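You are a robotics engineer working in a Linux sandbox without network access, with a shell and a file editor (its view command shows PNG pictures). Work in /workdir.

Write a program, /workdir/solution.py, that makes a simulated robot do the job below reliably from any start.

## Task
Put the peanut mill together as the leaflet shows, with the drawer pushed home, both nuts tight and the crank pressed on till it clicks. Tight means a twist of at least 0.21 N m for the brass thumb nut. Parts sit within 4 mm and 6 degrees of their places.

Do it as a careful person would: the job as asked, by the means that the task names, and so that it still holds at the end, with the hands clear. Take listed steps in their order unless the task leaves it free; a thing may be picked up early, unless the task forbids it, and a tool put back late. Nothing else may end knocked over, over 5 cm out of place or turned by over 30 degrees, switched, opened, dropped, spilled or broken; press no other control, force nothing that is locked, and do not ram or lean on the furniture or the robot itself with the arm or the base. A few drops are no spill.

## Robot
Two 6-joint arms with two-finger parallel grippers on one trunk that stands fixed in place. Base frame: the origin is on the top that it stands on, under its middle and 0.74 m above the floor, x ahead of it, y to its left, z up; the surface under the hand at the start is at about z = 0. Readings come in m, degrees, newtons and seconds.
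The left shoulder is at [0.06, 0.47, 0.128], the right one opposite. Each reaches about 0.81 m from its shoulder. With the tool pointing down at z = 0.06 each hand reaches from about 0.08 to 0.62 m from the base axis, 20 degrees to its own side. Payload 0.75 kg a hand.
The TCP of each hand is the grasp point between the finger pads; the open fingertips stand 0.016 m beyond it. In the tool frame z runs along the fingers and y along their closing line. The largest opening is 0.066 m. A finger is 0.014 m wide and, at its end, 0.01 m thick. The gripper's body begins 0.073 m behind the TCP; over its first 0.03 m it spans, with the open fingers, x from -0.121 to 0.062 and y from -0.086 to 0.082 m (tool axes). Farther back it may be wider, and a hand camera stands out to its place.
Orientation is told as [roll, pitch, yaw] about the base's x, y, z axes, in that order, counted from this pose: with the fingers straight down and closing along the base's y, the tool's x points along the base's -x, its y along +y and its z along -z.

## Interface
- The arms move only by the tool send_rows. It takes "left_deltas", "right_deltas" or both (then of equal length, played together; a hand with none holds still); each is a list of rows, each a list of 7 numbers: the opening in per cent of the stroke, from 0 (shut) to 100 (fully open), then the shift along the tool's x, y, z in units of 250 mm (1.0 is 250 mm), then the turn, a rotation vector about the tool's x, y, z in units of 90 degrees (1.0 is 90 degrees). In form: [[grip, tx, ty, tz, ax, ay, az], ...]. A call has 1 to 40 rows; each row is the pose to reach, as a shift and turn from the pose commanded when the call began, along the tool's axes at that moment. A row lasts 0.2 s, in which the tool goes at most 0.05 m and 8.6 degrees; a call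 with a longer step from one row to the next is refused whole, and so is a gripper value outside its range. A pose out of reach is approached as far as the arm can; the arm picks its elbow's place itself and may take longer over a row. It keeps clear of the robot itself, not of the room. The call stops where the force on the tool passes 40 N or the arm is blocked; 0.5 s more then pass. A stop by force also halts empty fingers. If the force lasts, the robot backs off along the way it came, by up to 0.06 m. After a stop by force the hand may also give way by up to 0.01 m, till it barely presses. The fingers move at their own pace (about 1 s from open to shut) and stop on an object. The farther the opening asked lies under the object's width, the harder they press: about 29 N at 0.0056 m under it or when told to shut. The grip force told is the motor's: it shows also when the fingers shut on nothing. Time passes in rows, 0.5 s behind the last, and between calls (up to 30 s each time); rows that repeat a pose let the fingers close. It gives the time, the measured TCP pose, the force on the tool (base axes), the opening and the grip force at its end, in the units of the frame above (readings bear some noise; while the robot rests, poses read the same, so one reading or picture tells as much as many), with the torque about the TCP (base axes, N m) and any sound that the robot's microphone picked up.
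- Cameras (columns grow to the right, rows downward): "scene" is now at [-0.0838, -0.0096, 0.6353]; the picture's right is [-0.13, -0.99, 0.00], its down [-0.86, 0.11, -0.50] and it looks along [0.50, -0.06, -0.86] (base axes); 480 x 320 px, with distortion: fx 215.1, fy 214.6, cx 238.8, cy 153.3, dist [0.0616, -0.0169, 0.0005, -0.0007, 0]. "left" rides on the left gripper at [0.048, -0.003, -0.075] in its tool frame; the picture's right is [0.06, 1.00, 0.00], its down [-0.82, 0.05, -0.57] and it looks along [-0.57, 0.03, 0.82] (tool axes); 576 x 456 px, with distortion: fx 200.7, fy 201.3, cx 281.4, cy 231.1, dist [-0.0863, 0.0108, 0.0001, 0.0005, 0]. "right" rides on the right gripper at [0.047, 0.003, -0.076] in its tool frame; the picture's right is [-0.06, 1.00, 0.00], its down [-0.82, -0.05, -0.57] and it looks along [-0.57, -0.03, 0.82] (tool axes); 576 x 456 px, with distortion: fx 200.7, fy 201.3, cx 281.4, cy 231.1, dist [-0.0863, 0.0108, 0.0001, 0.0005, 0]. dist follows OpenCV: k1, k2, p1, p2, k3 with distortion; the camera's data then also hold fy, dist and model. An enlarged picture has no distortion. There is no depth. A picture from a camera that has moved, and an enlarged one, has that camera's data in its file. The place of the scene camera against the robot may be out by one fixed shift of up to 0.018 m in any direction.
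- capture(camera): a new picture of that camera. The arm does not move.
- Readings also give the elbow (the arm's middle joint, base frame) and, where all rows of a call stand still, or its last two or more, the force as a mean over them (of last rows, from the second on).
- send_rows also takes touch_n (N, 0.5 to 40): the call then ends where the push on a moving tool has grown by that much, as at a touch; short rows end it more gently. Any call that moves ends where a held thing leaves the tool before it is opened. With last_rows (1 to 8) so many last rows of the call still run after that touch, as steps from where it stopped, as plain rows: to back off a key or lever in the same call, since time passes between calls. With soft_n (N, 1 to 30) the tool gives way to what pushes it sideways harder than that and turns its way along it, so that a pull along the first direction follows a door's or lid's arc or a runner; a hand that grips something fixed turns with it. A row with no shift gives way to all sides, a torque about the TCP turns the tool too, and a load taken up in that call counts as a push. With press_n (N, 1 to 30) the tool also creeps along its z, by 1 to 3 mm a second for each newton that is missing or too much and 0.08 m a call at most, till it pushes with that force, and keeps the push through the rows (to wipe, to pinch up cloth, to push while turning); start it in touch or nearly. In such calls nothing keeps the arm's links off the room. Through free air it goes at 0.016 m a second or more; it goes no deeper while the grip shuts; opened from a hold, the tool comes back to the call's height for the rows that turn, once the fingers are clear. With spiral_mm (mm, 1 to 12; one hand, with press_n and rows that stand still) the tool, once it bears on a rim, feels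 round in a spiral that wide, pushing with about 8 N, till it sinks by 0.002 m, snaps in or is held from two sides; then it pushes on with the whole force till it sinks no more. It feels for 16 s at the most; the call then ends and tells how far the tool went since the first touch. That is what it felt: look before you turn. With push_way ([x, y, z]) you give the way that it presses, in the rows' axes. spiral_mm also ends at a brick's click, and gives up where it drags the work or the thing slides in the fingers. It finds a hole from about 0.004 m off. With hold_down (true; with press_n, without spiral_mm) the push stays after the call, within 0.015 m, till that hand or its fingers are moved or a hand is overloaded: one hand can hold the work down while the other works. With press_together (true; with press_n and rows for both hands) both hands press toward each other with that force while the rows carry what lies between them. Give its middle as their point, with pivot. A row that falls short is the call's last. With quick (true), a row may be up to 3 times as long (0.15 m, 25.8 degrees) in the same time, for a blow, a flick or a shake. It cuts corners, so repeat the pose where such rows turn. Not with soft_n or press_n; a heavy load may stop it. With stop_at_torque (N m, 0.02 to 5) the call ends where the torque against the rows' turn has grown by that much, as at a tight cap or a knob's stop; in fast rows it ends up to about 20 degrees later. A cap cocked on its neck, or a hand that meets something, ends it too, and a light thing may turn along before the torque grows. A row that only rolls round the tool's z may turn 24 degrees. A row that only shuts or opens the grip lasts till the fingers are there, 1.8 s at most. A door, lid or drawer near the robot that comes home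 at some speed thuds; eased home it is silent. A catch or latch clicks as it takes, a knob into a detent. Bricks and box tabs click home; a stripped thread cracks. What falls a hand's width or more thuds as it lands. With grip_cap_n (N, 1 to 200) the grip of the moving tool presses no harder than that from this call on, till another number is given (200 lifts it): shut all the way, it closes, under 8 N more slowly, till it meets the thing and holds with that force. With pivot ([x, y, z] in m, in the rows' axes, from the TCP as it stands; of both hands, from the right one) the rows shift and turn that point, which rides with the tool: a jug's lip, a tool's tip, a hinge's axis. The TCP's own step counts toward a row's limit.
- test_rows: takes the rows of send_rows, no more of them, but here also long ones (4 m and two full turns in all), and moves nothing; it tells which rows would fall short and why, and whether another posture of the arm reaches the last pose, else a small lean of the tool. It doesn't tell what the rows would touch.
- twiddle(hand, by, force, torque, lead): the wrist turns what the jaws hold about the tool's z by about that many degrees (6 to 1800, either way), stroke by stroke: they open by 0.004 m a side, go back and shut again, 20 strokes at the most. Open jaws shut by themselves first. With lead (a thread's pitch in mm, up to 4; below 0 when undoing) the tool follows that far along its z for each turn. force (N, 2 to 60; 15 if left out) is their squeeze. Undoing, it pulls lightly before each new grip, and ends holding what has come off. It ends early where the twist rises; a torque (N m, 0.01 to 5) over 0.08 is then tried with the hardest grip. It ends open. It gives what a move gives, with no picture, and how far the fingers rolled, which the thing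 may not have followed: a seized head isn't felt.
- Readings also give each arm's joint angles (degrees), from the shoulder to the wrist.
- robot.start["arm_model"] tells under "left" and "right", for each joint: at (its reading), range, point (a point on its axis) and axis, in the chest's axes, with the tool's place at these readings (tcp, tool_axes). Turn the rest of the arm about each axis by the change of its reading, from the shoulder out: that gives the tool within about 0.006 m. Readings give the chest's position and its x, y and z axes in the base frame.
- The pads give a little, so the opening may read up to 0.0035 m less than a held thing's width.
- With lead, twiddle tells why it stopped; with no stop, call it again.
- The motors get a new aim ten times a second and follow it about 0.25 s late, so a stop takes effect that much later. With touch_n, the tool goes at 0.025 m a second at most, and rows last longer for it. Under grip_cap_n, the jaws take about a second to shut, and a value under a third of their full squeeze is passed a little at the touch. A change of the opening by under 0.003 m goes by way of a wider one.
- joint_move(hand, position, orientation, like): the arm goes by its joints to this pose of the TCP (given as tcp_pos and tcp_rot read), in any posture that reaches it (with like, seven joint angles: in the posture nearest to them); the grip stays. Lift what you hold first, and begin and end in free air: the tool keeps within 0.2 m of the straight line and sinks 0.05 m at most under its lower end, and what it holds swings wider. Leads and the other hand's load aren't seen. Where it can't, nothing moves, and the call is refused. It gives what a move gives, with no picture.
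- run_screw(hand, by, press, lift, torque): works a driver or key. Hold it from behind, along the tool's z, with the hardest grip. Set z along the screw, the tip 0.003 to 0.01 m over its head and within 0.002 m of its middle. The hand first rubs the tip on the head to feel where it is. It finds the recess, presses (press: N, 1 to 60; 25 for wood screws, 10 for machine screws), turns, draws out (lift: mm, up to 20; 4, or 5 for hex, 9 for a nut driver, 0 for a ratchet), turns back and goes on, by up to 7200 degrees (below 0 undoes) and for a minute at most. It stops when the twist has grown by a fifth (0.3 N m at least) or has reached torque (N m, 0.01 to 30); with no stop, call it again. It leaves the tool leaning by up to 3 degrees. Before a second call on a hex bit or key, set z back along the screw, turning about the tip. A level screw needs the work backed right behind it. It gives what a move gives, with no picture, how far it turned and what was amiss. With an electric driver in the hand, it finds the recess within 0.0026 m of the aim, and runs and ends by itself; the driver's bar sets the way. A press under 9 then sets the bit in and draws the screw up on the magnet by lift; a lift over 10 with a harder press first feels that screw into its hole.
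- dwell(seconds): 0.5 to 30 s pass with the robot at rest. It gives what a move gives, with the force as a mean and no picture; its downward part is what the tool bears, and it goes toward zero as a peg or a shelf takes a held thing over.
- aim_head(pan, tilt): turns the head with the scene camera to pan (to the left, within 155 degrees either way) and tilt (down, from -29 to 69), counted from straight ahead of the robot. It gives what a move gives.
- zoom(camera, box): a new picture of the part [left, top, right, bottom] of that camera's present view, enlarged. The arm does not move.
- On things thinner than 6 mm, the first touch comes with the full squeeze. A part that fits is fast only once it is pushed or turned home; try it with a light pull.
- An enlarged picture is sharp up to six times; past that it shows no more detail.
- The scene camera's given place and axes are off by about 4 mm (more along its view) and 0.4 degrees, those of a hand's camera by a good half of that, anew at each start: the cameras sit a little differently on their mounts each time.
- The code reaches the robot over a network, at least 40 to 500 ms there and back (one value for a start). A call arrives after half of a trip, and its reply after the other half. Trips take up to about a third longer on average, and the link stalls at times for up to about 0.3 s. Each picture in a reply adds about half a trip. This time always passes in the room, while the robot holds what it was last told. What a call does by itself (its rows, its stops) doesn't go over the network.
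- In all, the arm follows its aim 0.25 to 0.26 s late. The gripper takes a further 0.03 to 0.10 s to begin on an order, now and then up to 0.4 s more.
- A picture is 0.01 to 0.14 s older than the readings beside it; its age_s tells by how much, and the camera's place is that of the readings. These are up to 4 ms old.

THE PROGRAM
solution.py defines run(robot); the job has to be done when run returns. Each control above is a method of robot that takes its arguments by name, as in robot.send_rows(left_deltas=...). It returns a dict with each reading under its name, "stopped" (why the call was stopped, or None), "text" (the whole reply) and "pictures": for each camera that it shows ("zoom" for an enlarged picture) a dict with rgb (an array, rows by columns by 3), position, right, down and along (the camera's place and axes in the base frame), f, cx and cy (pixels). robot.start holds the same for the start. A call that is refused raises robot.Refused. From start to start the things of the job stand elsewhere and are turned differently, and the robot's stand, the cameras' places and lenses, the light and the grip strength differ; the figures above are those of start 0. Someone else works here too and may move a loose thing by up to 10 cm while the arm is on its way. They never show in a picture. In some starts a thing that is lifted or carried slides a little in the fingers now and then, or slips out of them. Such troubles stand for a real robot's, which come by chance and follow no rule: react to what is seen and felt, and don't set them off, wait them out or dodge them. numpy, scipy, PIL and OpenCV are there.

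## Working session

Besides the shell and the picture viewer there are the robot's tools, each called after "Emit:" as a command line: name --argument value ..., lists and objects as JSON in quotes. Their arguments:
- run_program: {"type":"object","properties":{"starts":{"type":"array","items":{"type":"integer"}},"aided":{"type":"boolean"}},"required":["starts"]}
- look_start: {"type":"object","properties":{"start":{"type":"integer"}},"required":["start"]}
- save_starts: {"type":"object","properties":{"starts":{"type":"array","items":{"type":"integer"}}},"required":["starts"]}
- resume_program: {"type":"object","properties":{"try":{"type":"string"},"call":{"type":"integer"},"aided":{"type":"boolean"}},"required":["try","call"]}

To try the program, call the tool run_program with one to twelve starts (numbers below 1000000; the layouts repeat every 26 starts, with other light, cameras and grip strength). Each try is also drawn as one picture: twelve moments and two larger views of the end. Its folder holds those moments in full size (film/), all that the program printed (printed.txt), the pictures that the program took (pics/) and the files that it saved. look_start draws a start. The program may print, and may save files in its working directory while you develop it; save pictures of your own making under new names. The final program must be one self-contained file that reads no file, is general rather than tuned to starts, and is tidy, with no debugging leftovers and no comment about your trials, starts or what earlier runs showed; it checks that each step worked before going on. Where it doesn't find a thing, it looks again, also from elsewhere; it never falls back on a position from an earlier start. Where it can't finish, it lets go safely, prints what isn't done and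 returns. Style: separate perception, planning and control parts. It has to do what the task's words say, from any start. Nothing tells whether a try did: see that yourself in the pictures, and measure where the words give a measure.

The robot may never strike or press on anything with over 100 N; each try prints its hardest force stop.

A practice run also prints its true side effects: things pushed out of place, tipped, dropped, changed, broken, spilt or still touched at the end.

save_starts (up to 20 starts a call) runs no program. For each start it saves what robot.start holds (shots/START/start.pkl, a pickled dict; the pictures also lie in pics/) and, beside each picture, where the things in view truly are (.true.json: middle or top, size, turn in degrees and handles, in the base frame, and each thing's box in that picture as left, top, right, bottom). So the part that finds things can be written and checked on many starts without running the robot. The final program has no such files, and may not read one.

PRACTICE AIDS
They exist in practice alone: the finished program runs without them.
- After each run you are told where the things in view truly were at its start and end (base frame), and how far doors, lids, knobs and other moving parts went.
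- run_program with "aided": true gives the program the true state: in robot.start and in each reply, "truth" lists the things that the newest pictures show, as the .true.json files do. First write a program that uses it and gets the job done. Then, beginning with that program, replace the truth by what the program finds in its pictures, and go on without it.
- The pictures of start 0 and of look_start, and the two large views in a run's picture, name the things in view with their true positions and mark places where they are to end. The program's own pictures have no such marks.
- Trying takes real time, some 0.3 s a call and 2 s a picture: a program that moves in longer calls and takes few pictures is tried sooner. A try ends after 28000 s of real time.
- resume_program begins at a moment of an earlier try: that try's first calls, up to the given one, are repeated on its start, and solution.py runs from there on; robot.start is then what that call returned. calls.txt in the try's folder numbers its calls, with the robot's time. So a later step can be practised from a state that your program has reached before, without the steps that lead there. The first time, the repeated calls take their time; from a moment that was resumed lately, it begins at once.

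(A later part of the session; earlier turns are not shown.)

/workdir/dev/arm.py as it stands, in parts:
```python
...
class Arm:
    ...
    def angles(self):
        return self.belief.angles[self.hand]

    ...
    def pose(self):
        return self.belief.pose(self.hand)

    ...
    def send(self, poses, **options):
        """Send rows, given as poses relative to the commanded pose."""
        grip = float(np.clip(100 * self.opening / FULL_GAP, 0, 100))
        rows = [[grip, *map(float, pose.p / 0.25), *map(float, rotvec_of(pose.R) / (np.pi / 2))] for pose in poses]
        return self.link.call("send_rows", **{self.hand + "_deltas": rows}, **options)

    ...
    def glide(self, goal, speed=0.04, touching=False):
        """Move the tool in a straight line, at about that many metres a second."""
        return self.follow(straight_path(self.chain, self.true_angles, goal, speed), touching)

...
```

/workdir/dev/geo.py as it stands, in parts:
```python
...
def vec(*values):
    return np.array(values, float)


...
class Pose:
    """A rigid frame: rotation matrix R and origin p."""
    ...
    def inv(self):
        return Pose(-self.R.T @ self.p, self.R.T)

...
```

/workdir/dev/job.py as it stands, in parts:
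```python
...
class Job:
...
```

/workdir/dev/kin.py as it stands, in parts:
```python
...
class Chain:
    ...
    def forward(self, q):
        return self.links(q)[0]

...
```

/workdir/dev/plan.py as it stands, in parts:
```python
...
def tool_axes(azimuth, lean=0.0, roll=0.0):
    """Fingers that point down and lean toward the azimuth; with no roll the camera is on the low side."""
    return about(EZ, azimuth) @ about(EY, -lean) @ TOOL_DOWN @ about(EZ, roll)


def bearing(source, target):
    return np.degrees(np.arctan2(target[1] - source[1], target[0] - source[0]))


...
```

```bash
cd /workdir/dev; cat job.py devtail.py build.py dv.py
```

```text
# ----------------------------------------------------------------------------
# The job
# ----------------------------------------------------------------------------
NUDGED = spread((8, 8, 1), 1.0, 8)
SLIPPED = spread(4, 5, 5)
REST = {"left": Pose((0.30, 0.40, 0.24), tool_axes(-15)), "right": Pose((0.30, -0.36, 0.24), tool_axes(25))}


class Job:
    def __init__(self, robot):
        self.link = Link(robot)
        self.belief = self.link.belief
        self.sight = Sight(self.link)
        self.planner = Planner(self.sight)
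        self.arms = {hand: Arm(self.link, hand) for hand in HANDS}

    # Looking ----------------------------------------------------------------
    def survey(self):
        views = {side: self.sight.survey(area) for side, area in TABLE_HALVES.items()}
        for name, side in (("body", "left"), ("cover", "right"), ("ring", "right"), ("crank", "right"),
                           ("hopper", "right"), ("drawer", "left"), ("near nut", "left"), ("far nut", "left"),
                           ("spindle", "right")):
            sides = sorted(TABLE_HALVES, key=lambda other: other != side)
            if not any(self.sight.find(views[half], name, TABLE_HALVES[half]) for half in sides):
                raise Trouble(f"the {name} is not to be seen")

    def calibrate(self, hand):
        """Show the mill and the fingers to the hand's camera."""
        mill = self.belief.pose("body")
        azimuth = bearing(self.link.chains[hand].shoulder, mill.p)
        back = about(EZ, azimuth) @ vec(-0.06, 0, 0.19)
        self.travel(hand, Pose(mill.p + back, tool_axes(azimuth, 5)))
        tips = self.belief.pose(hand)([(0, y, z) for y in (-0.045, 0.045) for z in (0, 0.02)])
        view = self.sight.picture(hand, np.r_[self.sight.thing("body").cloud(0.05), tips], 15 * MM)
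        if not (self.sight.measure(view, hand) and self.sight.measure(view, "body", NUDGED)):
            raise Trouble("the mill is not where it was")

    def look_at(self, hand, name, slack=NUDGED):
        view = self.sight.picture(hand, self.sight.thing(name).cloud(0.02), 14 * MM)
        return self.sight.measure(view, name, slack)

    def look_at_work(self, hand, name, focus):
        """Measure the mill and the held part against each other, from the hand and from above."""
        points = np.r_[self.sight.thing(name).cloud(0.02), self.belief.pose("body")(focus)]
        seen = {"body": False, name: False}
        for camera in (hand, "scene"):
            if camera == "scene":
                points = np.r_[points, self.sight.thing("body").cloud(0.05)]
            view = self.sight.picture(camera, points, 8 * MM)
            seen["body"] |= self.sight.measure(view, "body", NUDGED)
            seen[name] |= self.sight.measure(view, name, SLIPPED)
        if not all(seen.values()):
            raise Trouble(f"the mill or the {name} is not to be seen")

    # Moving -----------------------------------------------------------------
    def travel(self, hand, goal, load=None):
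        self.arms[hand].follow(self.planner.route(hand, goal, load))

    def rest(self, hand):
        if np.linalg.norm(self.arms[hand].pose.p - REST[hand].p) > 0.05:
            self.travel(hand, REST[hand])

    def holding(self, hand, name):
        """The tool's pose in the frame of the part that it holds."""
        return self.belief.pose(name).inv() * self.belief.pose(hand)

    def pick(self, hand, name, later_cost=lambda grasp: 0.0):
        arm = self.arms[hand]
        part, obstacles = self.belief.pose(name), self.planner.obstacles(hand, name)
        grasp = min(grasps_for(name), key=lambda g: g.penalty + later_cost(g) + self.planner.cost(
            hand, [part * g.tool, backed_off(part * g.tool, g.standoff)], g.opening, obstacles))
        arm.opening = grasp.opening
        self.travel(hand, backed_off(part * grasp.tool, grasp.standoff))
        if not self.look_at(hand, name):
            raise Trouble(f"the {name} is not where it was")
        arm.settle(backed_off(self.belief.pose(name) * grasp.tool, 0.6 * grasp.standoff), 1.5 * MM)
        if not self.look_at(hand, name):
            raise Trouble(f"the {name} is not where it was")
        arm.settle(self.belief.pose(name) * grasp.tool, 0.7 * MM, speed=0.03)
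        arm.set_opening(0.0)
        if not -4.5 * MM < arm.gap - grasp.width < 4 * MM:
            raise Trouble(f"the {name} is not in the fingers")
        self.belief.put(name, self.belief.pose(name), spread(1.5, 2, 2), hand)
        arm.glide(arm.pose.shifted(30 * MM * EZ))
        return grasp

    def release(self, hand, name, grasp):
        arm = self.arms[hand]
        self.belief.put(name, self.belief.pose(name), spread(1.5, 1.5, 2), "body")
        arm.set_opening(min(grasp.opening, grasp.width + 16 * MM))
        arm.glide(backed_off(arm.pose, grasp.standoff), 0.05)

    def push_to(self, hand, goal, way):
        """Move to a pose that may be blocked. Returns how far the tool stays short of it along `way`."""
        arm = self.arms[hand]
        arm.glide(goal, 0.015, touching=True)
        return (goal.p - arm.pose.p) @ way

    # The steps --------------------------------------------------------------
    def fit_drawer(self):
        hand, name, arm = "left", "drawer", self.arms["left"]
        mill = self.belief.pose("body")
        swing = min((0, -8, 8, -14, 14, -20, 20), key=lambda s: abs(s) / 8 + sum(max(0.0, 9 - 1000 * np.min(np.linalg.norm(
            Thing(DRAWER[-1:], mill * drawer_entry(d, s)).cloud(4 * MM)[:, None] - self.planner.fixtures, axis=2)))
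            for d in drawer_depths(s)))
        entries = [drawer_entry(depth, swing) for depth in drawer_depths(swing)]
        obstacles = self.planner.obstacles(hand, name, "body")
        grasp = self.pick(hand, name, lambda g: self.planner.cost(hand, [mill * entries[0] * g.tool], g.width, obstacles))

        def tool(entry, lift=0.0):
            return (self.belief.pose("body") * entry).shifted(lift * EZ) * self.holding(hand, name)

        focus = vec((-56, 60, 73), (-56, -60, 73), (30, 60, 73), (30, -60, 73)) * MM
        self.travel(hand, tool(entries[0], 20 * MM), name)
        self.look_at_work(hand, name, focus)
        arm.settle(tool(entries[0]))
        self.look_at_work(hand, name, focus)
        arm.settle(tool(entries[0]))
        for entry in entries[1:]:
            if self.push_to(hand, tool(entry), mill.R[:, 0]) > 4 * MM:
                raise Trouble("the drawer catches")
        self.push_to(hand, tool(entries[-1], -3.5 * MM), -EZ)
        self.release(hand, name, grasp)
        self.push_drawer_home()

    def push_drawer_home(self):
        hand, arm = "left", self.arms["left"]
        if not self.look_at(hand, "drawer"):
            raise Trouble("the drawer is not to be seen")
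        mill = self.belief.pose("body")
        out = SEATS["drawer"].place.p[0] - (mill.inv() * self.belief.pose("drawer")).p[0]
        obstacles = self.planner.obstacles(hand, "drawer")

        def behind_knob(azimuth, distance):
            return mill * pinching((-56.1 - 32.1 - 7 - distance / MM, 0, 38), tool_axes(azimuth))

        azimuth = min(range(-45, 46, 15), key=lambda a: abs(a) / 60 + self.planner.cost(
            hand, [behind_knob(a, out + 10 * MM), behind_knob(a, 0)], 0.0, obstacles))
        arm.opening = 0.0
        self.travel(hand, behind_knob(azimuth, out + 12 * MM))
        arm.settle(behind_knob(azimuth, out + 8 * MM), 1 * MM)
        for distance in (out / 2, 6 * MM, 0, -3 * MM, -6 * MM, -9 * MM):
            if self.push_to(hand, behind_knob(azimuth, distance), mill.R[:, 0]) > 2.5 * MM and distance < 1 * MM:
                break
        arm.glide(behind_knob(azimuth, 15 * MM))
        arm.opening = FULL_GAP
        arm.glide(behind_knob(azimuth, 15 * MM).shifted(60 * MM * EZ), 0.08)
        self.belief.put("drawer", mill * SEATS["drawer"].place, spread((2, 2, 0.5), 0.5, 2), "body")
        self.check_seated(hand, "drawer")

    def check_seated(self, hand, name):
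        view = self.sight.picture(hand, self.sight.thing(name).cloud(0.02), 30 * MM)
        self.sight.measure(view, "body")
        self.sight.measure(view, name, SLIPPED)

    def stack(self, name, hand="right"):
        """Take a part and lower it onto the mill."""
        arm, seat = self.arms[hand], SEATS[name]
        mill = self.belief.pose("body")
        azimuth = None if SHAPES[name].period else bearing(arm.chain.shoulder, mill(seat.place.p))

        def place(height):
            return self.belief.pose("body") * Pose(np.r_[seat.place.p[:2], height])

        def tool(height):
            return tool_for(place(height), self.holding(hand, name), azimuth)

        obstacles = self.planner.obstacles(hand, name)
        grasp = self.pick(hand, name, lambda g: 0.0 if azimuth is not None else sum(self.planner.strain(
            hand, tool_for(place(height), g.tool)) for height in (seat.place.p[2], 0.21)))
        focus = seat.place.p * vec(1, 1, 0) + vec((-55, -55, 73), (55, 55, 73), (-55, 55, 73), (55, -55, 73)) * MM
        self.travel(hand, tool(seat.entry + 22 * MM), name)
        self.look_at_work(hand, name, focus)
        point = self.holding(hand, name).inv().p
        for _ in range(3):
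            arm.settle(tool(seat.entry + 6 * MM), 0.4 * MM, point, 0.02)
            self.look_at_work(hand, name, focus)
            if arm.miss(tool(seat.entry + 6 * MM), point) < 1.0 * MM:
                break
        arm.settle(tool(seat.entry + 3 * MM), 0.4 * MM, point, 0.015)
        heights = [*np.arange(seat.entry - 3 * MM, seat.place.p[2] + 2 * MM, -8 * MM), seat.place.p[2],
                   seat.place.p[2] - 3 * MM, seat.place.p[2] - 6 * MM]
        for height in heights:
            if self.push_to(hand, tool(height), -EZ) > 2.5 * MM:
                break
        self.look_at_work(hand, name, focus)
        self.release(hand, name, grasp)
        self.check_seated(hand, name)


def run(robot):
    job = Job(robot)
    job.survey()


# ============================ DEV ONLY ============================
import pickle as _pk, time as _time, traceback as _tb, base64 as _b64, zlib as _zl
np.set_printoptions(suppress=True, precision=2, linewidth=200)
class _D: calls=0; pics=0; job=None; log=open('log.txt','w'); views=[]; cur=None; truth=None
def _say(*a):
    print('[%d %.0fs]'%(_D.calls,_D.job.link.readings['clock'] if _D.job else 0),*a,file=_D.log,flush=True)
def _wrap(cls,name):
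    def deco(f):
        orig=getattr(cls,name); setattr(cls,name,lambda self,*a,**k:f(orig,self,*a,**k))
    return deco
def _p6(P): return '%s %s'%((P.p*1000).round(1),np.degrees(rotvec_of(P.R)).round(1))
def _s6(s): return '%s %s'%((s[:3]*1000).round(1),np.degrees(s[3:]).round(1))
@_wrap(Link,'call')
def _(orig,self,name,**k):
    _D.calls+=1; r=orig(self,name,**k)
    if r.get('truth'): _D.truth=r['truth']
    extra=[l for l in r['text'].split('\n') if not l.startswith(('clock','left_','right_','chest','head pan','left joints','right joints'))]
    if name!='zoom' and (extra or r['stopped']): _say('   ',name,{a:b for a,b in k.items() if 'deltas' not in a},r['stopped'],' / '.join(extra)[:400])
    return r
@_wrap(Arm,'follow')
def _(orig,self,path,touching=False):
    goal=self.chain.forward(path[-1]); d=np.linalg.norm(goal.p-self.pose.p)*1000
    try: return orig(self,path,touching)
    finally:
        R=self.link.readings
        _say('  move',self.hand[0],'T' if touching else ' ','%5.1f'%d,'to',(goal.p*1000).round(0),'err',_s6(self.pose.minus(goal)),'F',np.array(R[self.hand+'_force']).round(0),'gap %.1f'%(self.gap*1000),
             'dq',np.degrees(self.true_angles-path[-1]).round(2) if DEV.get('dq') else '')
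@_wrap(Arm,'set_opening')
def _(orig,self,o):
    r=orig(self,o); _say('  grip',self.hand[0],'%.0f'%(o*1000),'gap %.1f'%(self.gap*1000),'force',r[self.hand+'_grip_force']); return r
def _flush():
    if _D.cur is not None: cv2.imwrite('v%03d.jpg'%_D.cur[2],_D.cur[1]); _D.cur=None
@_wrap(Sight,'picture')
def _(orig,self,*a,**k):
    _flush(); v=orig(self,*a,**k); v.number=_D.calls
    _D.views.append((_D.calls,v.camera,_pk.dumps(_state(_D.job))))
    return v
_hunt=hunt_pose; _last=[]
def hunt_pose(*a,**k):
    f=_hunt(*a,**k); _last.append(f); return f
@_wrap(Sight,'measure')
def _(orig,self,view,name,slack=None):
    before=self.belief.pose(view.camera).inv()*self.belief.pose(name); _last.clear(); t=_time.time()
    ok=orig(self,view,name,slack)
    cam=self.belief.pose(view.camera); view.pose=cam; now=self.belief.pose(name); step=now.minus(cam*before)
    rel='' if name in HANDS or name=='body' or not self.belief.knows('body') else 'in mill '+_p6(self.belief.pose('body').inv()*now)
    _say(' see',view.camera[:5],name,'OK' if ok else 'FAIL',' '.join('%.2f/%d'%(f.support,f.count) for f in _last),'moved',_s6(step),rel,'f%.0f %.1fs'%(view.f[0],_time.time()-t))
    if _D.cur is None or _D.cur[0] is not view:
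        _flush(); _D.cur=[view,cv2.resize(view.rgb[:,:,::-1].copy(),None,fx=1.5,fy=1.5,interpolation=cv2.INTER_CUBIC),view.number]
    th=Thing(fingertips(self.link.gap(name)),now) if name in HANDS else self.thing(name)
    o=Outline(view,th,self.things(name))
    if len(o):
        for p in (o.in_picture(now)[0]+.5)*1.5-.5: cv2.circle(_D.cur[1],(int(p[0]*16),int(p[1]*16)),14,((255,255,0) if name=='body' else (0,255,0)) if ok else (0,0,255),-1,cv2.LINE_AA,4)
    return ok
def _state(job):
    b=job.belief
    return dict(x=b.x,P=b.P,slots=b.slots,nominal={k:(v.p,v.R) for k,v in b.nominal.items()},parent=b.parent,angles=b.angles,
                arms={h:(a.aim,a.opening) for h,a in job.arms.items()},gaps={h:job.link.gap(h) for h in HANDS},calls=_D.calls,
                extra={k:v for k,v in vars(job).items() if k not in('link','belief','sight','planner','arms')})
def _restore(job,s):
    b=job.belief; b.x,b.P,b.slots,b.parent,b.angles=s['x'],s['P'],s['slots'],s['parent'],s['angles']; b.nominal={k:Pose(*v) for k,v in s['nominal'].items()}
    for h,(aim,o) in s['arms'].items(): job.arms[h].aim,job.arms[h].opening=aim,o
    _D.calls=s['calls']; vars(job).update(s['extra'])
def checkpoint(label):
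    st={k:v for k,v in _D.start.items() if k!='truth'}; st['pictures']={c:{**p,'rgb':np.zeros_like(p['rgb'])} for c,p in st['pictures'].items()}
    open('ck%d.bin'%_D.calls,'wb').write(_zl.compress(_pk.dumps((st,_state(_D.job))))); _say('=== checkpoint',_D.calls,label,'offsets',*[np.degrees(_D.job.belief.joint_error(h)).round(1) for h in HANDS])
def truth(*names):
    for t in _D.truth or []:
        if any(n in t['name'] for n in names): _say('   truth',{k:v for k,v in t.items() if k not in('box','size')})
@_wrap(Job,'__init__')
def _(orig,self,robot):
    if DEV.get('state'):
        st,s=_pk.loads(_zl.decompress(_b64.b64decode(DEV['state']))); now=robot.start; robot.start=st; _D.start=st
        orig(self,robot); _D.job=self; _restore(self,s)
        if 'clock' in now: self.link.readings=now
        else: self.link.readings=robot.dwell(seconds=0.5); _D.calls+=1
    else:
        _D.start=robot.start; orig(self,robot); _D.job=self
for _n in DEV.get('trace',()):
    def _mk(n):
        @_wrap(Job,n)
        def _(orig,self,*a,**k):
            if n in DEV.get('marks',()): checkpoint('%s %s'%(n,[x for x in a if isinstance(x,str)]))
            else: _say('---',n,[x for x in a if isinstance(x,str)])
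            try: return orig(self,*a,**k)
            except Trouble as e: _say('!!! trouble in',n,':',e); raise
    if hasattr(Job,_n): _mk(_n)
_run=globals().get('trial',run)
def run(robot):
    t=_time.time()
    try: _run(robot)
    except Exception: _say(_tb.format_exc()); print(_tb.format_exc()[-600:])
    finally:
        _flush()
        if _D.job: checkpoint('end')
        _pk.dump(_D.views,open('views.pkl','wb')); _say('real time %.0f'%(_time.time()-t))
"""build.py [final | dev] [trial file] [checkpoint file]"""
import sys,base64,os
os.chdir('/workdir/dev')
mods='head geo mat solids shapes edges search belief sight kin plan parts link arm job'.split()
src='\n\n'.join(open(m+'.py').read().rstrip('\n')+'\n' for m in mods)
if sys.argv[1]=='dev':
    DEV=dict(trace='survey calibrate pick release fit_drawer push_drawer_home stack check_seated fit_nut hand_over press_crank refind screw attempt'.split(),
             marks='calibrate fit_drawer push_drawer_home stack fit_nut hand_over press_crank screw'.split(),dq=os.environ.get('DQ'))
    if len(sys.argv)>2 and sys.argv[2]!='-': src+='\n\n'+open(sys.argv[2]).read()
    if len(sys.argv)>3: DEV['state']=base64.b64encode(open(sys.argv[3],'rb').read()).decode()
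    src+='\nDEV=%r\n'%DEV+open('devtail.py').read()
open('/workdir/solution.py','w').write(src)
compile(src,'solution.py','exec'); print('built',len(src.split('\n')),'lines')
import numpy as np, cv2, pickle, json, glob, os, sys
from functools import cached_property
from dataclasses import dataclass
from scipy.spatial.transform import Rotation
exec(open('/workdir/dev/geo.py').read())
def loadpic(path):
    p=json.load(open(path[:-4]+'.json')); p['rgb']=cv2.imread(path)[:,:,::-1].copy()
    for k in ('position','right','down','along'): p[k]=np.array(p[k])
    return p
def campose(p): return Pose(p['position'],np.c_[p['right'],p['down'],p['along']])
from scipy.spatial import ConvexHull
for _f in ('mat','solids','edges'): exec(open(f'/workdir/dev/{_f}.py').read())
def draw(view, things, others=(), scale=1.0, img=None, col=(0,255,0), spacing=4):
    if img is None: img=cv2.resize(view.rgb[:,:,::-1].copy(),None,fx=scale,fy=scale,interpolation=cv2.INTER_CUBIC)
    for t in things:
        o=Outline(view,t,[x for x in list(things)+list(others) if x is not t])
        if len(o)==0: continue
        uv,n=o.in_picture(t.pose)
        for p in (uv+0.5)*scale-0.5: cv2.circle(img,(int(p[0]*16),int(p[1]*16)),14,col,-1,cv2.LINE_AA,4)
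    return img
def tile(ims,cols,out):
    h=max(i.shape[0] for i in ims); w=max(i.shape[1] for i in ims); rows=(len(ims)+cols-1)//cols
    M=np.zeros((rows*h,cols*w,3),np.uint8)
    for k,i in enumerate(ims):
        r,c=divmod(k,cols); M[r*h:r*h+i.shape[0],c*w:c*w+i.shape[1]]=i
    cv2.imwrite(out,M)
def loadlog(d):
    L=pickle.load(open(d+'/log.pkl','rb'))
    for e in L:
        for p in e[3].values(): p['rgb']=cv2.imdecode(p['rgb'],1)[:,:,::-1].copy()
    return L
def shots(L):
    """groups of hand pictures taken without moving: (hand, readings, [pics])"""
    out=[];cur=None
    for name,k,r,pics,last in L:
        if name in('capture','zoom'):
            p=list(pics.values())[0]
            if cur is None or cur[0]!=k['camera']: cur=(k['camera'],last,[]); out.append(cur)
            cur[2].append(p)
        else: cur=None
    return out
def readpose(r,h): return Pose(r[h+'_tcp_pos'],Rotation.from_euler('xyz',r[h+'_tcp_rot'],degrees=True).as_matrix()@TOOL_DOWN)
np.set_printoptions(suppress=True,precision=2,linewidth=170)
exec(open('/workdir/dev/kin.py').read())
def qread(r,h): return np.radians(r[h+'_joint angles'])[Chain.MOVING]
exec(open('/workdir/dev/shapes.py').read())
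TRUTH={'peanut mill body':('body',BODY,(10.4,0,-62.5)),'mill drawer':('drawer',DRAWER,(-32.45,0,-22.5)),'grinding ring':('ring',RING,(0,0,-11)),
 'grinding spindle':('spindle',SPINDLE,(0,0,-59)),'mill hopper':('hopper',HOPPER,(0,0,-27.5)),'hopper cover':('cover',COVER,(0,0,-13)),
 'brass thumb nut':('nut',NUT,(0,0,-9)),'mill crank':('crank',CRANK,(0,35.2,-27))}
def truths(tr):
    out=[]
    for t in tr:
        if t['name'] in TRUTH:
            n,sol,off=TRUTH[t['name']]; P=upright(t['centre'],t['yaw']+90)*Pose(vec(*off)*MM); out.append((n,Thing(sol,P),t))
    return out
exec(open('/workdir/dev/search.py').read())
```

```bash
cd /workdir/runs/007_start0; ls | head -80; cut -c1-200 log.txt | grep -v truth | head -130
```

```text
calls.txt
ck101.bin
ck3.bin
ck37.bin
ck49.bin
ck5.bin
ck51.bin
film
film.png
log.txt
pics
printed.txt
solution.py
v001.jpg
v002.jpg
v005.jpg
v007.jpg
v010.jpg
v020.jpg
v021.jpg
v028.jpg
v029.jpg
v038.jpg
v048.jpg
v051.jpg
v053.jpg
v060.jpg
v070.jpg
v071.jpg
v078.jpg
v079.jpg
v086.jpg
v087.jpg
v094.jpg
v095.jpg
v097.jpg
v098.jpg
v101.jpg
views.pkl
[0 0s] --- survey []
[2 0s]  see scene body OK 0.90/817 moved [ 0.3  0.  -1.3] [-0.1  0.   0. ]  f428 1.1s
[2 0s]  see scene cover OK 0.97/207 moved [-0.2  0.1  0.7] [-0. -0.  0.] in mill [ -81.5 -265.5    4.3] [ 0.  -0.   0.3] f468 0.6s
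[2 0s]  see scene ring OK 0.98/114 moved [ 0.  -0.   0.2] [-0.  0.  0.] in mill [-181.2 -240.4    4.1] [ 0.  -0.   0.3] f468 0.4s
[2 0s]  see scene crank OK 0.93/175 moved [-0.1 -0.1  0.2] [-0.   0.   0.1] in mill [-169.2 -322.3    4.1] [ 0.  -0.   2.6] f468 0.4s
[2 0s]  see scene hopper OK 0.79/345 moved [0.  0.1 0.2] [-0.   0.   0.1] in mill [  20.2 -291.2    4.1] [0.  0.  2.8] f468 0.8s
[2 0s]  see scene drawer OK 0.75/318 moved [ 0.4  0.7 -0.2] [-0.  -0.   1.2] in mill [-11.6 224.    3.9] [ 0.  -0.   2.4] f428 0.7s
[2 0s]  see scene near nut OK 0.89/44 moved [ 0.  0. -0.] [-0. -0. -0.] in mill [-98.4 252.5   4. ] [ 0.  -0.   0.4] f428 0.3s
[2 0s]  see scene far nut OK 0.92/45 moved [-0.   0.2  0. ] [0. 0. 0.] in mill [-95.8 187.4   4. ] [ 0.  -0.   0.4] f428 0.4s
[2 0s]  see scene spindle OK 0.88/94 moved [ 0.3 -0.5 -0. ] [ 0. -0.  0.] in mill [ -75.7 -386.3    4. ] [ 0.  -0.   0.4] f468 0.6s
[3 32s]   move r   175.9 to [ 300. -360.  240.] err [-1.   1.  -1.9] [ 0.5  0.3 -0.4] F [2. 2. 3.] gap 66.0 dq [-0.17 -0.04  0.4   0.6  -0.26  0.25]
[3 32s] === checkpoint 3 calibrate ['left'] offsets [0. 0. 0. 0. 0. 0.] [0. 0. 0. 0. 0. 0.]
[4 38s]   move l   401.5 to [214. 122. 190.] err [ 0.7  1.1 -5.4] [ 0.8 -0.6  0.3] F [-2.  4. -1.] gap 66.2 dq [ 0.33  0.33  0.61 -0.96 -0.43  0.73]
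[5 38s]  see left  left OK 0.99/84 moved [-0.5  3.4 -3.2] [ 0.1 -0.  -0.1]  f297 0.6s
[5 38s]  see left  body OK 0.83/930 moved [-1.   3.3 -2.2] [0.8 0.5 5.4]  f297 1.8s
[5 38s] === checkpoint 5 fit_drawer [] offsets [-0.3 -0.2  0.   0.2 -0.8 -5.6] [0. 0. 0. 0. 0. 0.]
[5 38s] --- pick ['left', 'drawer']
[6 47s]   move l   229.3 to [249. 327.  93.] err [-0.5  2.   0.4] [-0.3  0.2 -0.7] F [ 3. -3.  0.] gap 30.2 dq [-0.67 -0.37  0.24  0.46  0.12 -1.57]
[7 47s]  see left  drawer OK 0.82/328 moved [ 1.3  0.6 -0. ] [-0.1 -0.1  0.1] in mill [-11.1 224.3   3.3] [-0.  -0.   2.4] f336 1.0s
[8 51s]   move l    20.5 to [249. 328.  73.] err [-1.2 -1.9 -0.8] [0.4 0.2 0. ] F [0. 1. 2.] gap 30.2 dq [ 0.73  0.4  -0.19 -0.26  0.18  0.87]
[9 53s]   move l     2.4 to [249. 328.  73.] err [ 0.3 -0.1  1.2] [-0.3  0.1  0.6] F [ 2. -4. -1.] gap 30.2 dq [-0.26 -0.16 -0.12  0.31  0.17  0.19]
[10 53s]  see left  drawer OK 0.81/325 moved [0.  0.2 0.2] [-0.  -0.1  0. ] in mill [-11.1 224.3   3.4] [-0.1 -0.   2.4] f289 0.9s
[11 57s]   move l    31.4 to [249. 328.  43.] err [ 0.8 -0.1 -0.3] [ 0.  -0.2 -0.2] F [1. 1. 2.] gap 30.2 dq [ 0.    0.1  -0.02 -0.14 -0.21 -0.1 ]
[12 59s]   move l     0.9 to [249. 328.  43.] err [-1.9  0.7 -0.1] [ 0.2  0.3 -0.3] F [ 4. -3. -1.] gap 30.2 dq [ 0.11 -0.16  0.18  0.04  0.27 -0.21]
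[13 61s]   move l     2.0 to [249. 328.  43.] err [ 3.5 -1.6  1.8] [-0.3 -0.3  0.1] F [-4.  2.  0.] gap 30.2 dq [-0.23  0.16 -0.61  0.05  0.03 -0.14]
[14 62s]   move l     4.3 to [249. 328.  43.] err [-1.2 -0.4 -1.3] [0.2 0.1 0. ] F [ 5. -4. -1.] gap 30.2 dq [ 0.33  0.17  0.16 -0.13 -0.18  0.43]
[15 64s]   move l     1.8 to [249. 328.  43.] err [0.  0.4 0.7] [-0.  -0.1  0.3] F [-1. -1. -3.] gap 30.2 dq [-0.05 -0.18  0.02 -0.04  0.1   0.29]
[16 66s]   move l     0.8 to [249. 328.  43.] err [ 1.1 -2.   1.1] [-0.4 -0.1 -0.4] F [-2.  2.  0.] gap 30.2 dq [ 0.02  0.01 -0.28  0.32 -0.08 -0.56]
[17 67s]   grip l 0 gap 3.2 force 28.9
[18 70s]   move l    30.0 to [250. 326.  74.] err [-1.2  1.9 -1.3] [ 0.5  0.2 -0. ] F [-1. -0. -5.] gap 3.2 dq [ 0.02  0.03  0.27 -0.31  0.11  0.15]
[19 79s]   move l   271.9 to [ 99. 101.  75.] err [ 1.4  1.3 -2.6] [ 0.5 -0.7 -0.3] F [ 0. -1.  2.] gap 3.2 dq [ 0.18  0.3   0.16 -0.87 -0.01  0.28]
[20 79s]  see left  body OK 0.94/82 moved [ 0.9  2.8 -0.3] [ 0.2 -0.   0.2]  f215 1.5s
[20 79s]  see left  drawer OK 0.67/284 0.69/286 moved [-0.2 -1.3  0.2] [ 0.7 -0.5 -0.2] in mill [-162.3   -1.5   32.6] [ 1.1 -1.2 -0.7] f215 2.3s
[21 79s]  see scene body OK 0.81/812 moved [ 0.2  0.1 -0.7] [-0.   0.   0.1]  f736 0.6s
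[21 79s]  see scene drawer OK 0.87/291 moved [-1.2 -1.3  0.4] [-0.4 -0.   0.2] in mill [-163.5   -2.5   32.9] [ 0.6 -1.2 -0.6] f736 0.4s
[22 88s]   move l    19.2 to [101. 102.  55.] err [ 1.9  1.4 -0.3] [ 0.5 -0.2  0.5] F [-1. -1.  2.] gap 3.2 dq [-0.19  0.08 -0.04 -0.27  0.4   0.49]
[23 89s]   move l     2.4 to [101. 102.  55.] err [ 0.1 -0.1 -0.8] [-0.2 -0.   0.1] F [ 0. -5. -0.] gap 3.2 dq [ 0.    0.01  0.16 -0.02 -0.33  0.15]
[24 91s]   move l     0.8 to [101. 102.  55.] err [-1.4 -0.7  1.1] [0.  0.4 0.1] F [-0.  2. -4.] gap 3.2 dq [ 0.03  0.01 -0.26  0.44  0.3  -0.06]
[25 93s]   move l     1.9 to [101. 102.  55.] err [ 0.5  0.8 -0.7] [-0.1 -0.2 -0.7] F [ 1. -6. -1.] gap 3.2 dq [-0.02 -0.13  0.36 -0.15 -0.37 -0.6 ]
[26 94s]   move l     1.2 to [101. 102.  55.] err [ 0.2 -0.1  0.8] [0.3 0.  0.1] F [-0.  4. -0.] gap 3.2 dq [-0.01  0.09 -0.31 -0.04  0.49  0.15]
[27 96s]   move l     0.9 to [101. 102.  55.] err [-0.7  0.3 -0.7] [-0.   0.2  0.1] F [-0. -5.  0.] gap 3.2 dq [ 0.01 -0.01  0.17  0.21 -0.18  0.04]
[28 96s]  see left  body OK 0.68/48 0.52/62 moved [-0.   0.4 -0.2] [0. 0. 0.]  f197 1.6s
[28 96s]  see left  drawer OK 0.73/287 moved [ 0.1 -0.  -0. ] [-0.1 -0.   0. ] in mill [-163.5   -0.3   14.6] [-0.2  0.1  0.2] f197 0.3s
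[29 96s]  see scene body OK 0.81/829 moved [ 0.1  0.  -0.2] [-0.  0. -0.]  f724 0.6s
[29 96s]  see scene drawer OK 0.88/327 moved [ 0.2 -0.7  0. ] [-0.2 -0.  -0. ] in mill [-163.4   -1.    14.7] [-0.4  0.1  0.3] f724 0.4s
[30 102s]   move l     0.9 to [101. 102.  55.] err [ 0.  -0.4  0.4] [-0.2 -0.1 -0. ] F [ 0.  4. -0.] gap 3.2 dq [ 0.05 -0.07  0.02 -0.1  -0.11  0.07]
[31 104s]   move l T  10.0 to [111. 102.  55.] err [ 0.4 -0.2 -0.1] [0.2 0.1 0.3] F [-2.  5. -2.] gap 3.2 dq [-0.09  0.19 -0.25  0.08  0.31  0.15]
[32 107s]   move l T  11.6 to [123. 102.  55.] err [ 1.  -1.4 -0.1] [0.1 0.2 0.3] F [-1.  5.  0.] gap 3.2 dq [-0.18  0.34 -0.47  0.15  0.29  0.03]
[33 110s]   move l T  12.1 to [136. 102.  55.] err [-0.1 -1.  -0.1] [0.1 0.1 0.3] F [-2.  6. -2.] gap 3.2 dq [ 0.    0.27 -0.36  0.1   0.25  0.24]
[34 114s]   move l T  25.1 to [161. 102.  55.] err [ 0.3 -0.3 -0.4] [-0.   0.   0.3] F [-1.  4. -1.] gap 3.2 dq [-0.06  0.08 -0.03  0.04 -0.08  0.22]
[35 116s]   move l T   3.2 to [161. 102.  51.] err [ 0.6 -0.7  2.2] [-0.2  0.   0.2] F [ 1. -0. 12.] gap 3.2 dq [-0.09 -0.22 -0.17  0.08  0.16  0.07]
[35 116s] --- release ['left', 'drawer']
[36 117s]   grip l 19 gap 19.2 force 0.0
[37 120s]   move l    50.0 to [162. 102. 101.] err [ 0.5  0.4 -2.2] [ 0.5  0.3 -0. ] F [ 0.  0. -4.] gap 19.2 dq [-0.16  0.43 -0.13  0.15  0.22 -0.26]
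[37 120s] === checkpoint 37 push_drawer_home [] offsets [-0.4  0.1 -0.4  0.3 -0.8 -5.8] [0. 0. 0. 0. 0. 0.]
[38 120s]  see left  drawer OK 0.78/248 moved [-0.2 -0.3  0.7] [-0.3 -0.1  0. ] in mill [-102.5   -0.9   14.1] [-0.5 -0.1  0.3] f320 1.3s
[39 127s]   move l    99.2 to [86. 66. 47.] err [-0.5 -0.7  2.5] [-0.4 -0.3 -0.3] F [ 0. -1.  2.] gap 0.0 dq [ 0.22 -0.34 -0.01 -0.34 -0.03  0.1 ]
[40 129s]   move l     5.2 to [90. 66. 47.] err [-0.6 -0.9  0.6] [ 0.2 -0.2  0.1] F [-1.  5.  0.] gap 0.0 dq [ 0.2   0.17 -0.4  -0.24  0.38  0.43]
[41 130s]   move l     1.3 to [90. 66. 47.] err [ 0.2  1.3 -3.1] [0.1 0.  0. ] F [ 0. -5.  0.] gap 0.0 dq [-0.04  0.16  0.43  0.01 -0.46 -0.03]
[42 132s]   move l     3.4 to [90. 66. 47.] err [ 0.2 -0.3  0.5] [0.2 0.2 0.1] F [-0.  1. -2.] gap 0.0 dq [-0.1   0.1  -0.26  0.17  0.33 -0.06]
[43 136s]   move l T  31.0 to [122.  66.  47.] err [-0.6 -0.9  3.1] [-0.7  0.1 -0.1] F [-1.  5. -0.] gap 0.0 dq [ 0.01 -0.54  0.18  0.22 -0.33 -0.18]
[44 139s]   move l T  18.1 to [139.  65.  47.] err [-1.6 -0.9  2.9] [-0.7 -0.   0. ] F [-2.  5. -0.] gap 0.0 dq [ 0.2  -0.54  0.23  0.1  -0.34  0.17]
[45 142s]   move l T   8.2 to [145.  65.  47.] err [-4.6 -0.7  2.8] [-0.6  0.  -0.3] F [-3.  6.  2.] gap 0.0 dq [ 0.58 -0.61  0.36  0.14 -0.31  0.23]
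[46 144s]   move l    10.8 to [130.  65.  47.] err [-0.7  2.7 -1.9] [ 0.3  0.2 -0.7] F [ 0. -3.  2.] gap 0.0 dq [-0.06 -0.11  0.6   0.22 -0.19 -0.85]
[47 146s]   move l    62.0 to [130.  65. 107.] err [-1.6 -2.1  1. ] [-0.1 -0.2  0.2] F [ 0. -1. -3.] gap 65.6 dq [ 0.36  0.18 -0.45 -0.21  0.13  0.6 ]
[47 146s] --- check_seated ['left', 'drawer']
[48 146s]  see left  body OK 0.77/635 moved [ 0.3  1.3 -1. ] [-0.4  0.1  0.4]  f449 1.2s
[48 146s]  see left  drawer OK 0.72/171 moved [ 0.2 -0.6  0. ] [ 0.  -0.1 -0. ] in mill [-55.9  -0.6  12. ] [ 0.  -0.1 -0. ] f449 0.8s
[49 155s]   move l   400.0 to [300. 400. 240.] err [-1.7  3.1 -3.8] [-1.6  0.9  0.8] F [-4.  1. -3.] gap 65.6 dq [-2.03 -0.18  0.89  1.81 -0.23 -1.21]
[49 155s] === checkpoint 49 calibrate ['right'] offsets [-0.5  0.3 -0.6  0.3 -0.3 -6.1] [0. 0. 0. 0. 0. 0.]
[50 160s]   move r   380.4 to [219.   8. 190.] err [-0.5 -2.6 -2.3] [-0.9 -0.7  0. ] F [-2. -8. -3.] gap 66.0 dq [ 0.33 -0.16  0.67 -0.92  0.1   0.23]
[51 160s]  see right right OK 0.97/84 moved [ 0.5  1.6 -1.9] [ 0.  0. -0.]  f309 0.4s
[51 160s]  see right body OK 0.59/889 0.65/936 moved [-9.  -1.6  2.1] [-0.3  0.6  0.6]  f309 2.8s
[51 160s] === checkpoint 51 stack ['ring'] offsets [-0.4  0.2 -0.6  0.3 -0.3 -6.1] [-0.4  0.2  0.2 -0.5 -0.8  0.2]
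[51 160s] --- pick ['right', 'ring']
[52 171s]   move r   285.8 to [  34. -174.   73.] err [ 3.2 -2.2 -1.3] [-0.3 -0.7  0.8] F [0. 1. 2.] gap 66.0 dq [-0.03 -0.17  0.75 -0.77 -0.22 -0.31]
[53 171s]  see right ring OK 0.73/248 moved [ 2.2  1.1 -3.1] [ 0.1  0.1 -0.1] in mill [-181.1 -240.4    1.9] [-0.   0.   0.4] f673 0.6s
[54 175s]   move r    19.6 to [  42. -174.   54.] err [0.4 1.6 0.2] [ 0.3  0.3 -0.3] F [1. 1. 3.] gap 66.0 dq [-0.29  0.01 -0.17  0.11 -0.24 -0.02]
[55 176s]   move r     1.7 to [  42. -174.   54.] err [-1.2 -1.4 -0.2] [-0.2 -0.3 -0.2] F [1. 1. 1.] gap 66.0 dq [ 0.42  0.09  0.04 -0.09  0.38  0.56]
[56 178s]   move r     1.8 to [  42. -174.   54.] err [-0.7  2.  -0.2] [ 0.4  0.4 -0.1] F [-0. -1. -2.] gap 66.0 dq [-0.13  0.06 -0.18  0.15 -0.41  0.04]
[57 180s]   move r     2.1 to [  42. -174.   54.] err [ 0.5 -1.5 -0.4] [-0.2 -0.3  0.2] F [-1.  3. -2.] gap 66.0 dq [ 0.16 -0.02  0.23 -0.23  0.15  0.07]
[58 181s]   move r     1.6 to [  42. -174.   54.] err [-0.8  3.7  2.3] [ 0.6  0.2 -0. ] F [ 0. -2. -1.] gap 66.0 dq [-0.07 -0.01 -0.59 -0.04 -0.01 -0.01]
[59 183s]   move r     4.4 to [  42. -174.   54.] err [-0.1 -2.4 -1.3] [-0.3 -0.1 -0.2] F [-1.  0.  1.] gap 66.0 dq [0.15 0.04 0.3  0.07 0.11 0.25]
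[60 183s]  see right ring OK 0.68/254 0.80/254 moved [0.3 0.1 0.3] [-0.5  0.9 -0.1] in mill [-180.8 -240.3    2.2] [-0.5  0.8  0.4] f631 1.3s
[61 188s]   move r    26.1 to [  54. -174.   30.] err [ 1.2  0.4 -1.5] [-0.   0.1  0. ] F [-0.  0.  1.] gap 66.0 dq [-0.33  0.18  0.07  0.01 -0.38 -0.23]
[62 190s]   move r     1.9 to [  54. -174.   30.] err [-0.8  0.9  1.8] [-0.1 -0.3  0.3] F [ 1.  0. -4.] gap 66.0 dq [ 0.23 -0.01 -0.38 -0.07  0.57 -0.19]
[63 191s]   move r     2.2 to [  54. -174.   30.] err [ 0.6 -2.6 -1.2] [-0.1 -0.  -0.1] F [-2.  3. -1.] gap 66.0 dq [ 0.02 -0.13  0.51 -0.04 -0.16  0.26]
[64 193s]   move r     2.9 to [  54. -174.   30.] err [0.7 2.1 2.4] [ 0.2  0.  -0.5] F [-1. -3. -0.] gap 66.0 dq [-0.25 -0.1  -0.5   0.14  0.39 -0.  ]
[65 195s]   move r     3.2 to [  54. -174.   30.] err [-0.3 -1.5 -1. ] [-0.   0.2  0.3] F [0. 0. 2.] gap 66.0 dq [ 0.06 -0.15  0.43  0.02 -0.39 -0.14]
[66 196s]   move r     1.8 to [  54. -174.   30.] err [-0.4  3.   1.1] [ 0.1 -0.1 -0.1] F [ 3. -4.  0.] gap 66.0 dq [-0.    0.32 -0.7  -0.06  0.39 -0.04]
[67 198s]   grip r 0 gap 55.3 force 29.3
[68 201s]   move r    30.0 to [  54. -170.   61.] err [ 0.7 -1.  -1.8] [-0.2  0.1 -0.1] F [-0.  0. -6.] gap 55.3 dq [-0.17  0.1   0.26  0.11 -0.29 -0.03]
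[69 211s]   move r   305.1 to [234.  65. 132.] err [-0.2 -1.8 -8.3] [-0.6  0.7 -0.3] F [-1.  2.  1.] gap 55.3 dq [-0.18  0.48  0.6   0.49 -0.25  0.05]
[70 211s]  see right body OK 0.71/397 moved [ 0.5  2.2 -1.5] [ 0.1  0.5 -0.2]  f308 1.3s
[70 211s]  see right ring OK 0.83/167 moved [-2.9  0.7  0.1] [-0.1 -0.2 -0. ] in mill [-4.5 -3.2 95.5] [-0.7  0.6 72. ] f308 0.7s
[71 211s]  see scene body OK 0.82/907 moved [ 0.2  0.  -0.2] [ 0. -0. -0.]  f1049 0.5s
[71 211s]  see scene ring FAIL 0.44/9 0.43/9 moved [ 0.  0. -0.] [ 0. -0.  0.] in mill [-4.5 -3.2 95.5] [-0.7  0.6 72. ] f1049 0.7s
[72 218s]   move r    10.7 to [238.  64. 115.] err [-1.6 -3.  -3.7] [-0.9  0.3  0.1] F [ 1. -0. -1.] gap 55.3 dq [ 0.07  0.06  0.35 -0.03  0.54 -0.04]
[73 220s]   move r     5.0 to [238.  64. 115.] err [0.5 2.1 3.6] [0.7 0.2 0. ] F [-0. -0. -3.] gap 55.3 dq [-0.14 -0.05 -0.45  0.57 -0.05 -0.33]
[74 222s]   move r     4.2 to [238.  64. 115.] err [-1.5 -2.9 -4.4] [-1.   0.1  0.4] F [-0. -0. -1.] gap 55.3 dq [ 0.07  0.12  0.41 -0.07  0.42 -0.37]
[75 223s]   move r     5.5 to [238.  64. 115.] err [1.  3.3 3.7] [ 0.6 -0.3  0.1] F [-2. -3. -4.] gap 55.3 dq [ 0.05  0.13 -0.74 -0.14 -0.07  0.01]
[76 225s]   move r     5.1 to [238.  64. 115.] err [ 0.1 -2.7 -4.7] [-0.6  0.3 -0.1] F [ 2.  6. -1.] gap 55.3 dq [-0.11  0.08  0.62  0.05 -0.09  0.03]
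[77 227s]   move r     5.4 to [238.  64. 115.] err [-0.6  1.   1.2] [-0.1 -0.2  0.1] F [ 0. -0. -4.] gap 55.3 dq [ 0.16  0.09 -0.38 -0.27  0.29  0.12]
[78 227s]  see right body OK 0.76/374 moved [0.2 0.6 0.3] [0.1 0.1 0. ]  f310 1.2s
[78 227s]  see right ring OK 0.76/161 moved [-0.  0. -0.] [0.  0.1 0. ] in mill [-0.7  1.2 87.5] [-0.3 -0.1 72.3] f310 0.2s
[79 227s]  see scene body OK 0.81/923 moved [ 0.1  0.  -0.1] [ 0. -0. -0.]  f1049 0.5s
[79 227s]  see scene ring FAIL 0.00/9 0.64/16 moved [-0.  0.  0.] [-0.  0.  0.] in mill [-0.7  1.2 87.5] [-0.3 -0.1 72.3] f1049 0.5s
[80 232s]   move r     2.0 to [239.  64. 115.] err [ 0.8 -1.2 -2. ] [ 0.   0.3 -0.2] F [ 1.  6. -2.] gap 55.3 dq [-0.23 -0.03  0.43  0.4  -0.32 -0.16]
[81 234s]   move r     2.5 to [239.  64. 115.] err [-0.3  1.3  2.7] [ 0.2 -0.3  0.1] F [-0. -5. -3.] gap 55.3 dq [ 0.16 -0.04 -0.39 -0.31  0.18  0.2 ]
[82 236s]   move r     3.0 to [239.  64. 115.] err [-0.   0.1 -0.4] [ 0.2  0.  -0.1] F [-0.  2. -0.] gap 55.3 dq [ 0.01 -0.05  0.2   0.   -0.31  0.13]
[83 238s]   move r     0.4 to [239.  64. 115.] err [ 0.4 -0.4  0.3] [-0.2 -0.1 -0.1] F [-2. -6. -2.] gap 55.3 dq [ 0.   -0.   -0.1  -0.2   0.24  0.18]
[84 239s]   move r     0.7 to [239.  64. 115.] err [-0.8  0.1 -1.3] [0.2 0.3 0. ] F [-0.  2.  0.] gap 55.3 dq [-0.03 -0.01  0.3   0.42 -0.36 -0.16]
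[85 241s]   move r     1.6 to [239.  64. 115.] err [0.9 1.1 4.4] [-0.  -0.3 -0. ] F [-2. -7. -2.] gap 55.3 dq [ 0.05 -0.01 -0.84 -0.37  0.75  0.16]
[86 241s]  see right body OK 0.76/370 moved [0.1 0.4 0.2] [0.1 0.  0. ]  f310 1.5s
[86 241s]  see right ring OK 0.79/165 moved [-0. -0.  0.] [-0.  0.  0.] in mill [ 1.   1.6 90.6] [-0.3 -0.2 72.1] f310 0.1s
[87 241s]  see scene body OK 0.81/949 moved [ 0. -0. -0.] [-0. -0. -0.]  f1050 0.6s
[87 241s]  see scene ring FAIL 0.00/9 0.63/14 moved [ 0.  0. -0.] [ 0.  0. -0.] in mill [ 1.   1.6 90.6] [-0.3 -0.2 72.1] f1050 0.7s
[88 247s]   move r     4.8 to [239.  64. 115.] err [-0.2 -0.6 -5. ] [ 0.1 -0.1  0.3] F [ 2.  6. -2.] gap 55.3 dq [-0.02  0.06  0.93  0.1  -1.13 -0.34]
[89 249s]   move r     5.0 to [239.  64. 115.] err [ 0.1 -1.3 -1.7] [-0.3  0.1 -0.1] F [ 1. -0. -5.] gap 55.3 dq [-0.06  0.04  0.18  0.01  0.12  0.07]
[90 251s]   move r     2.1 to [239.  64. 115.] err [1.2 2.7 4.8] [ 0.5 -0.2  0.1] F [-0. -3. -4.] gap 55.3 dq [-0.05  0.05 -0.85  0.11  0.23 -0.17]
[91 253s]   move r     5.6 to [239.  64. 115.] err [-0.3 -1.1 -1.6] [-0.2  0.  -0.1] F [ 2.  4. -1.] gap 55.3 dq [ 0.03 -0.03  0.3  -0.11 -0.05  0.13]
[92 254s]   move r     2.0 to [239.  64. 115.] err [-0.6 -0.1  2.1] [-0.2  0.2  0. ] F [-2. -5. -3.] gap 55.3 dq [ 0.01 -0.04 -0.41  0.14  0.67 -0.02]
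[93 256s]   move r     2.2 to [239.  64. 115.] err [ 0.1 -0.2 -3. ] [ 0.2 -0.  -0. ] F [-0.  2.  1.] gap 55.3 dq [-0.03  0.02  0.62  0.07 -0.84 -0.04]
[94 256s]  see right body OK 0.74/364 moved [0.  0.5 0.3] [0.1 0.  0. ]  f310 1.5s
[94 256s]  see right ring OK 0.65/159 0.64/159 moved [-0. -0.  0.] [-0.  0.  0.] in mill [ 0.1  0.1 82.9] [-0.  -0.1 72. ] f310 0.9s
[95 256s]  see scene body OK 0.81/899 moved [ 0. -0. -0.] [ 0. -0. -0.]  f1050 0.5s
[95 256s]  see scene ring FAIL 0.60/13 0.70/14 moved [ 0.  0. -0.] [ 0.  0. -0.] in mill [ 0.1  0.1 82.9] [-0.  -0.1 72. ] f1050 0.5s
[96 263s]   move r T   5.7 to [239.  64. 106.] err [0.8 0.3 4.3] [ 0.6 -0.2 -0.1] F [-0.  0.  4.] gap 55.3 dq [-0.07 -0.45  0.07  0.02 -0.23  0.02]
[97 263s]  see right body OK 0.75/355 moved [0.2 0.  0.2] [ 0. -0.  0.]  f310 0.4s
[97 263s]  see right ring OK 0.64/160 0.64/160 moved [-0. -0.  0.] [ 0.  0. -0.] in mill [ 1.1  1.1 81.5] [ 0.3 -0.5 71.9] f310 0.8s
```

View /workdir/start0/pics/000_scene.png

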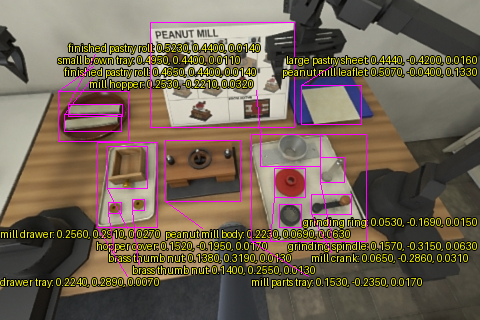

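```bash
cd /workdir; cat > /tmp/tr.py <<'EOF'
def trial(robot):
    job=Job(robot); arm=job.arms['right']; mill=job.belief.pose('body')
    az=bearing(arm.chain.shoulder,mill.p)
    arm.glide(Pose(mill.p+vec(0,0,0.17),tool_axes(az,25)),0.08)
    q0=arm.angles.copy(); cur=q0.copy(); rec=[]
    def go(offs,tag):
        nonlocal cur
        path=[q0+np.radians(o) for o in offs]
        origin=arm.chain.forward(cur).inv()
        r=arm.send([origin*arm.chain.forward(q) for q in path]); cur=path[-1]
        rec.append((tag,np.array(offs[-1]),np.degrees(arm.angles-q0),r['clock'],r['right_force'],r['right_wrist_torque']))
    s=vec(1,-1,1,1,-1,1)
    for v in [*np.arange(.2,1.7,.2),*np.arange(1.4,-1.7,-.2),*np.arange(-1.4,0.5,.2)]: go([s*v],'step')
    for v in (2,-2,1,-1,0.6,-0.6,1,-1): go([s*v],'jump'); 
    go([s*-1],'still')
    last=-1
    for v in (1,-1,1,-1):
        go([s*x for x in np.linspace(last,v,4)[1:]]+[s*v]*2,'ramp3'); last=v
    for v in (1,-1,1,-1):
        go([s*x for x in np.linspace(last,v,13)[1:]]+[s*v]*2,'ramp12'); last=v
    base=s*-1
    for j in range(6):
        for d in (2,0):
            o=base.copy(); o[j]+=s[j]*d; go([o]*3,'single%d'%j)
    # dither that dies away
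    for v in (0,0.3,-0.2):
        go([s*(v+a*(-1)**k) for k,a in enumerate(np.linspace(1.2,0,12))],'dither')
    for v in (0,0.3,-0.2):
        go([s*(v+a*(-1)**(k//2)) for k,a in enumerate(np.linspace(1.0,0,20))],'dither2')
    _pk.dump(rec,open('rec.pkl','wb'))
EOF
python3 dev/build.py dev /tmp/tr.py runs/007_start0/ck51.bin
```

```text
Traceback (most recent call last):
  File "/workdir/dev/build.py", line 10, in <module>
    if len(sys.argv)>3: DEV['state']=base64.b64encode(open(sys.argv[3],'rb').read()).decode()
                                                      ~~~~^^^^^^^^^^^^^^^^^^
FileNotFoundError: [Errno 2] No such file or directory: 'runs/007_start0/ck51.bin'
```

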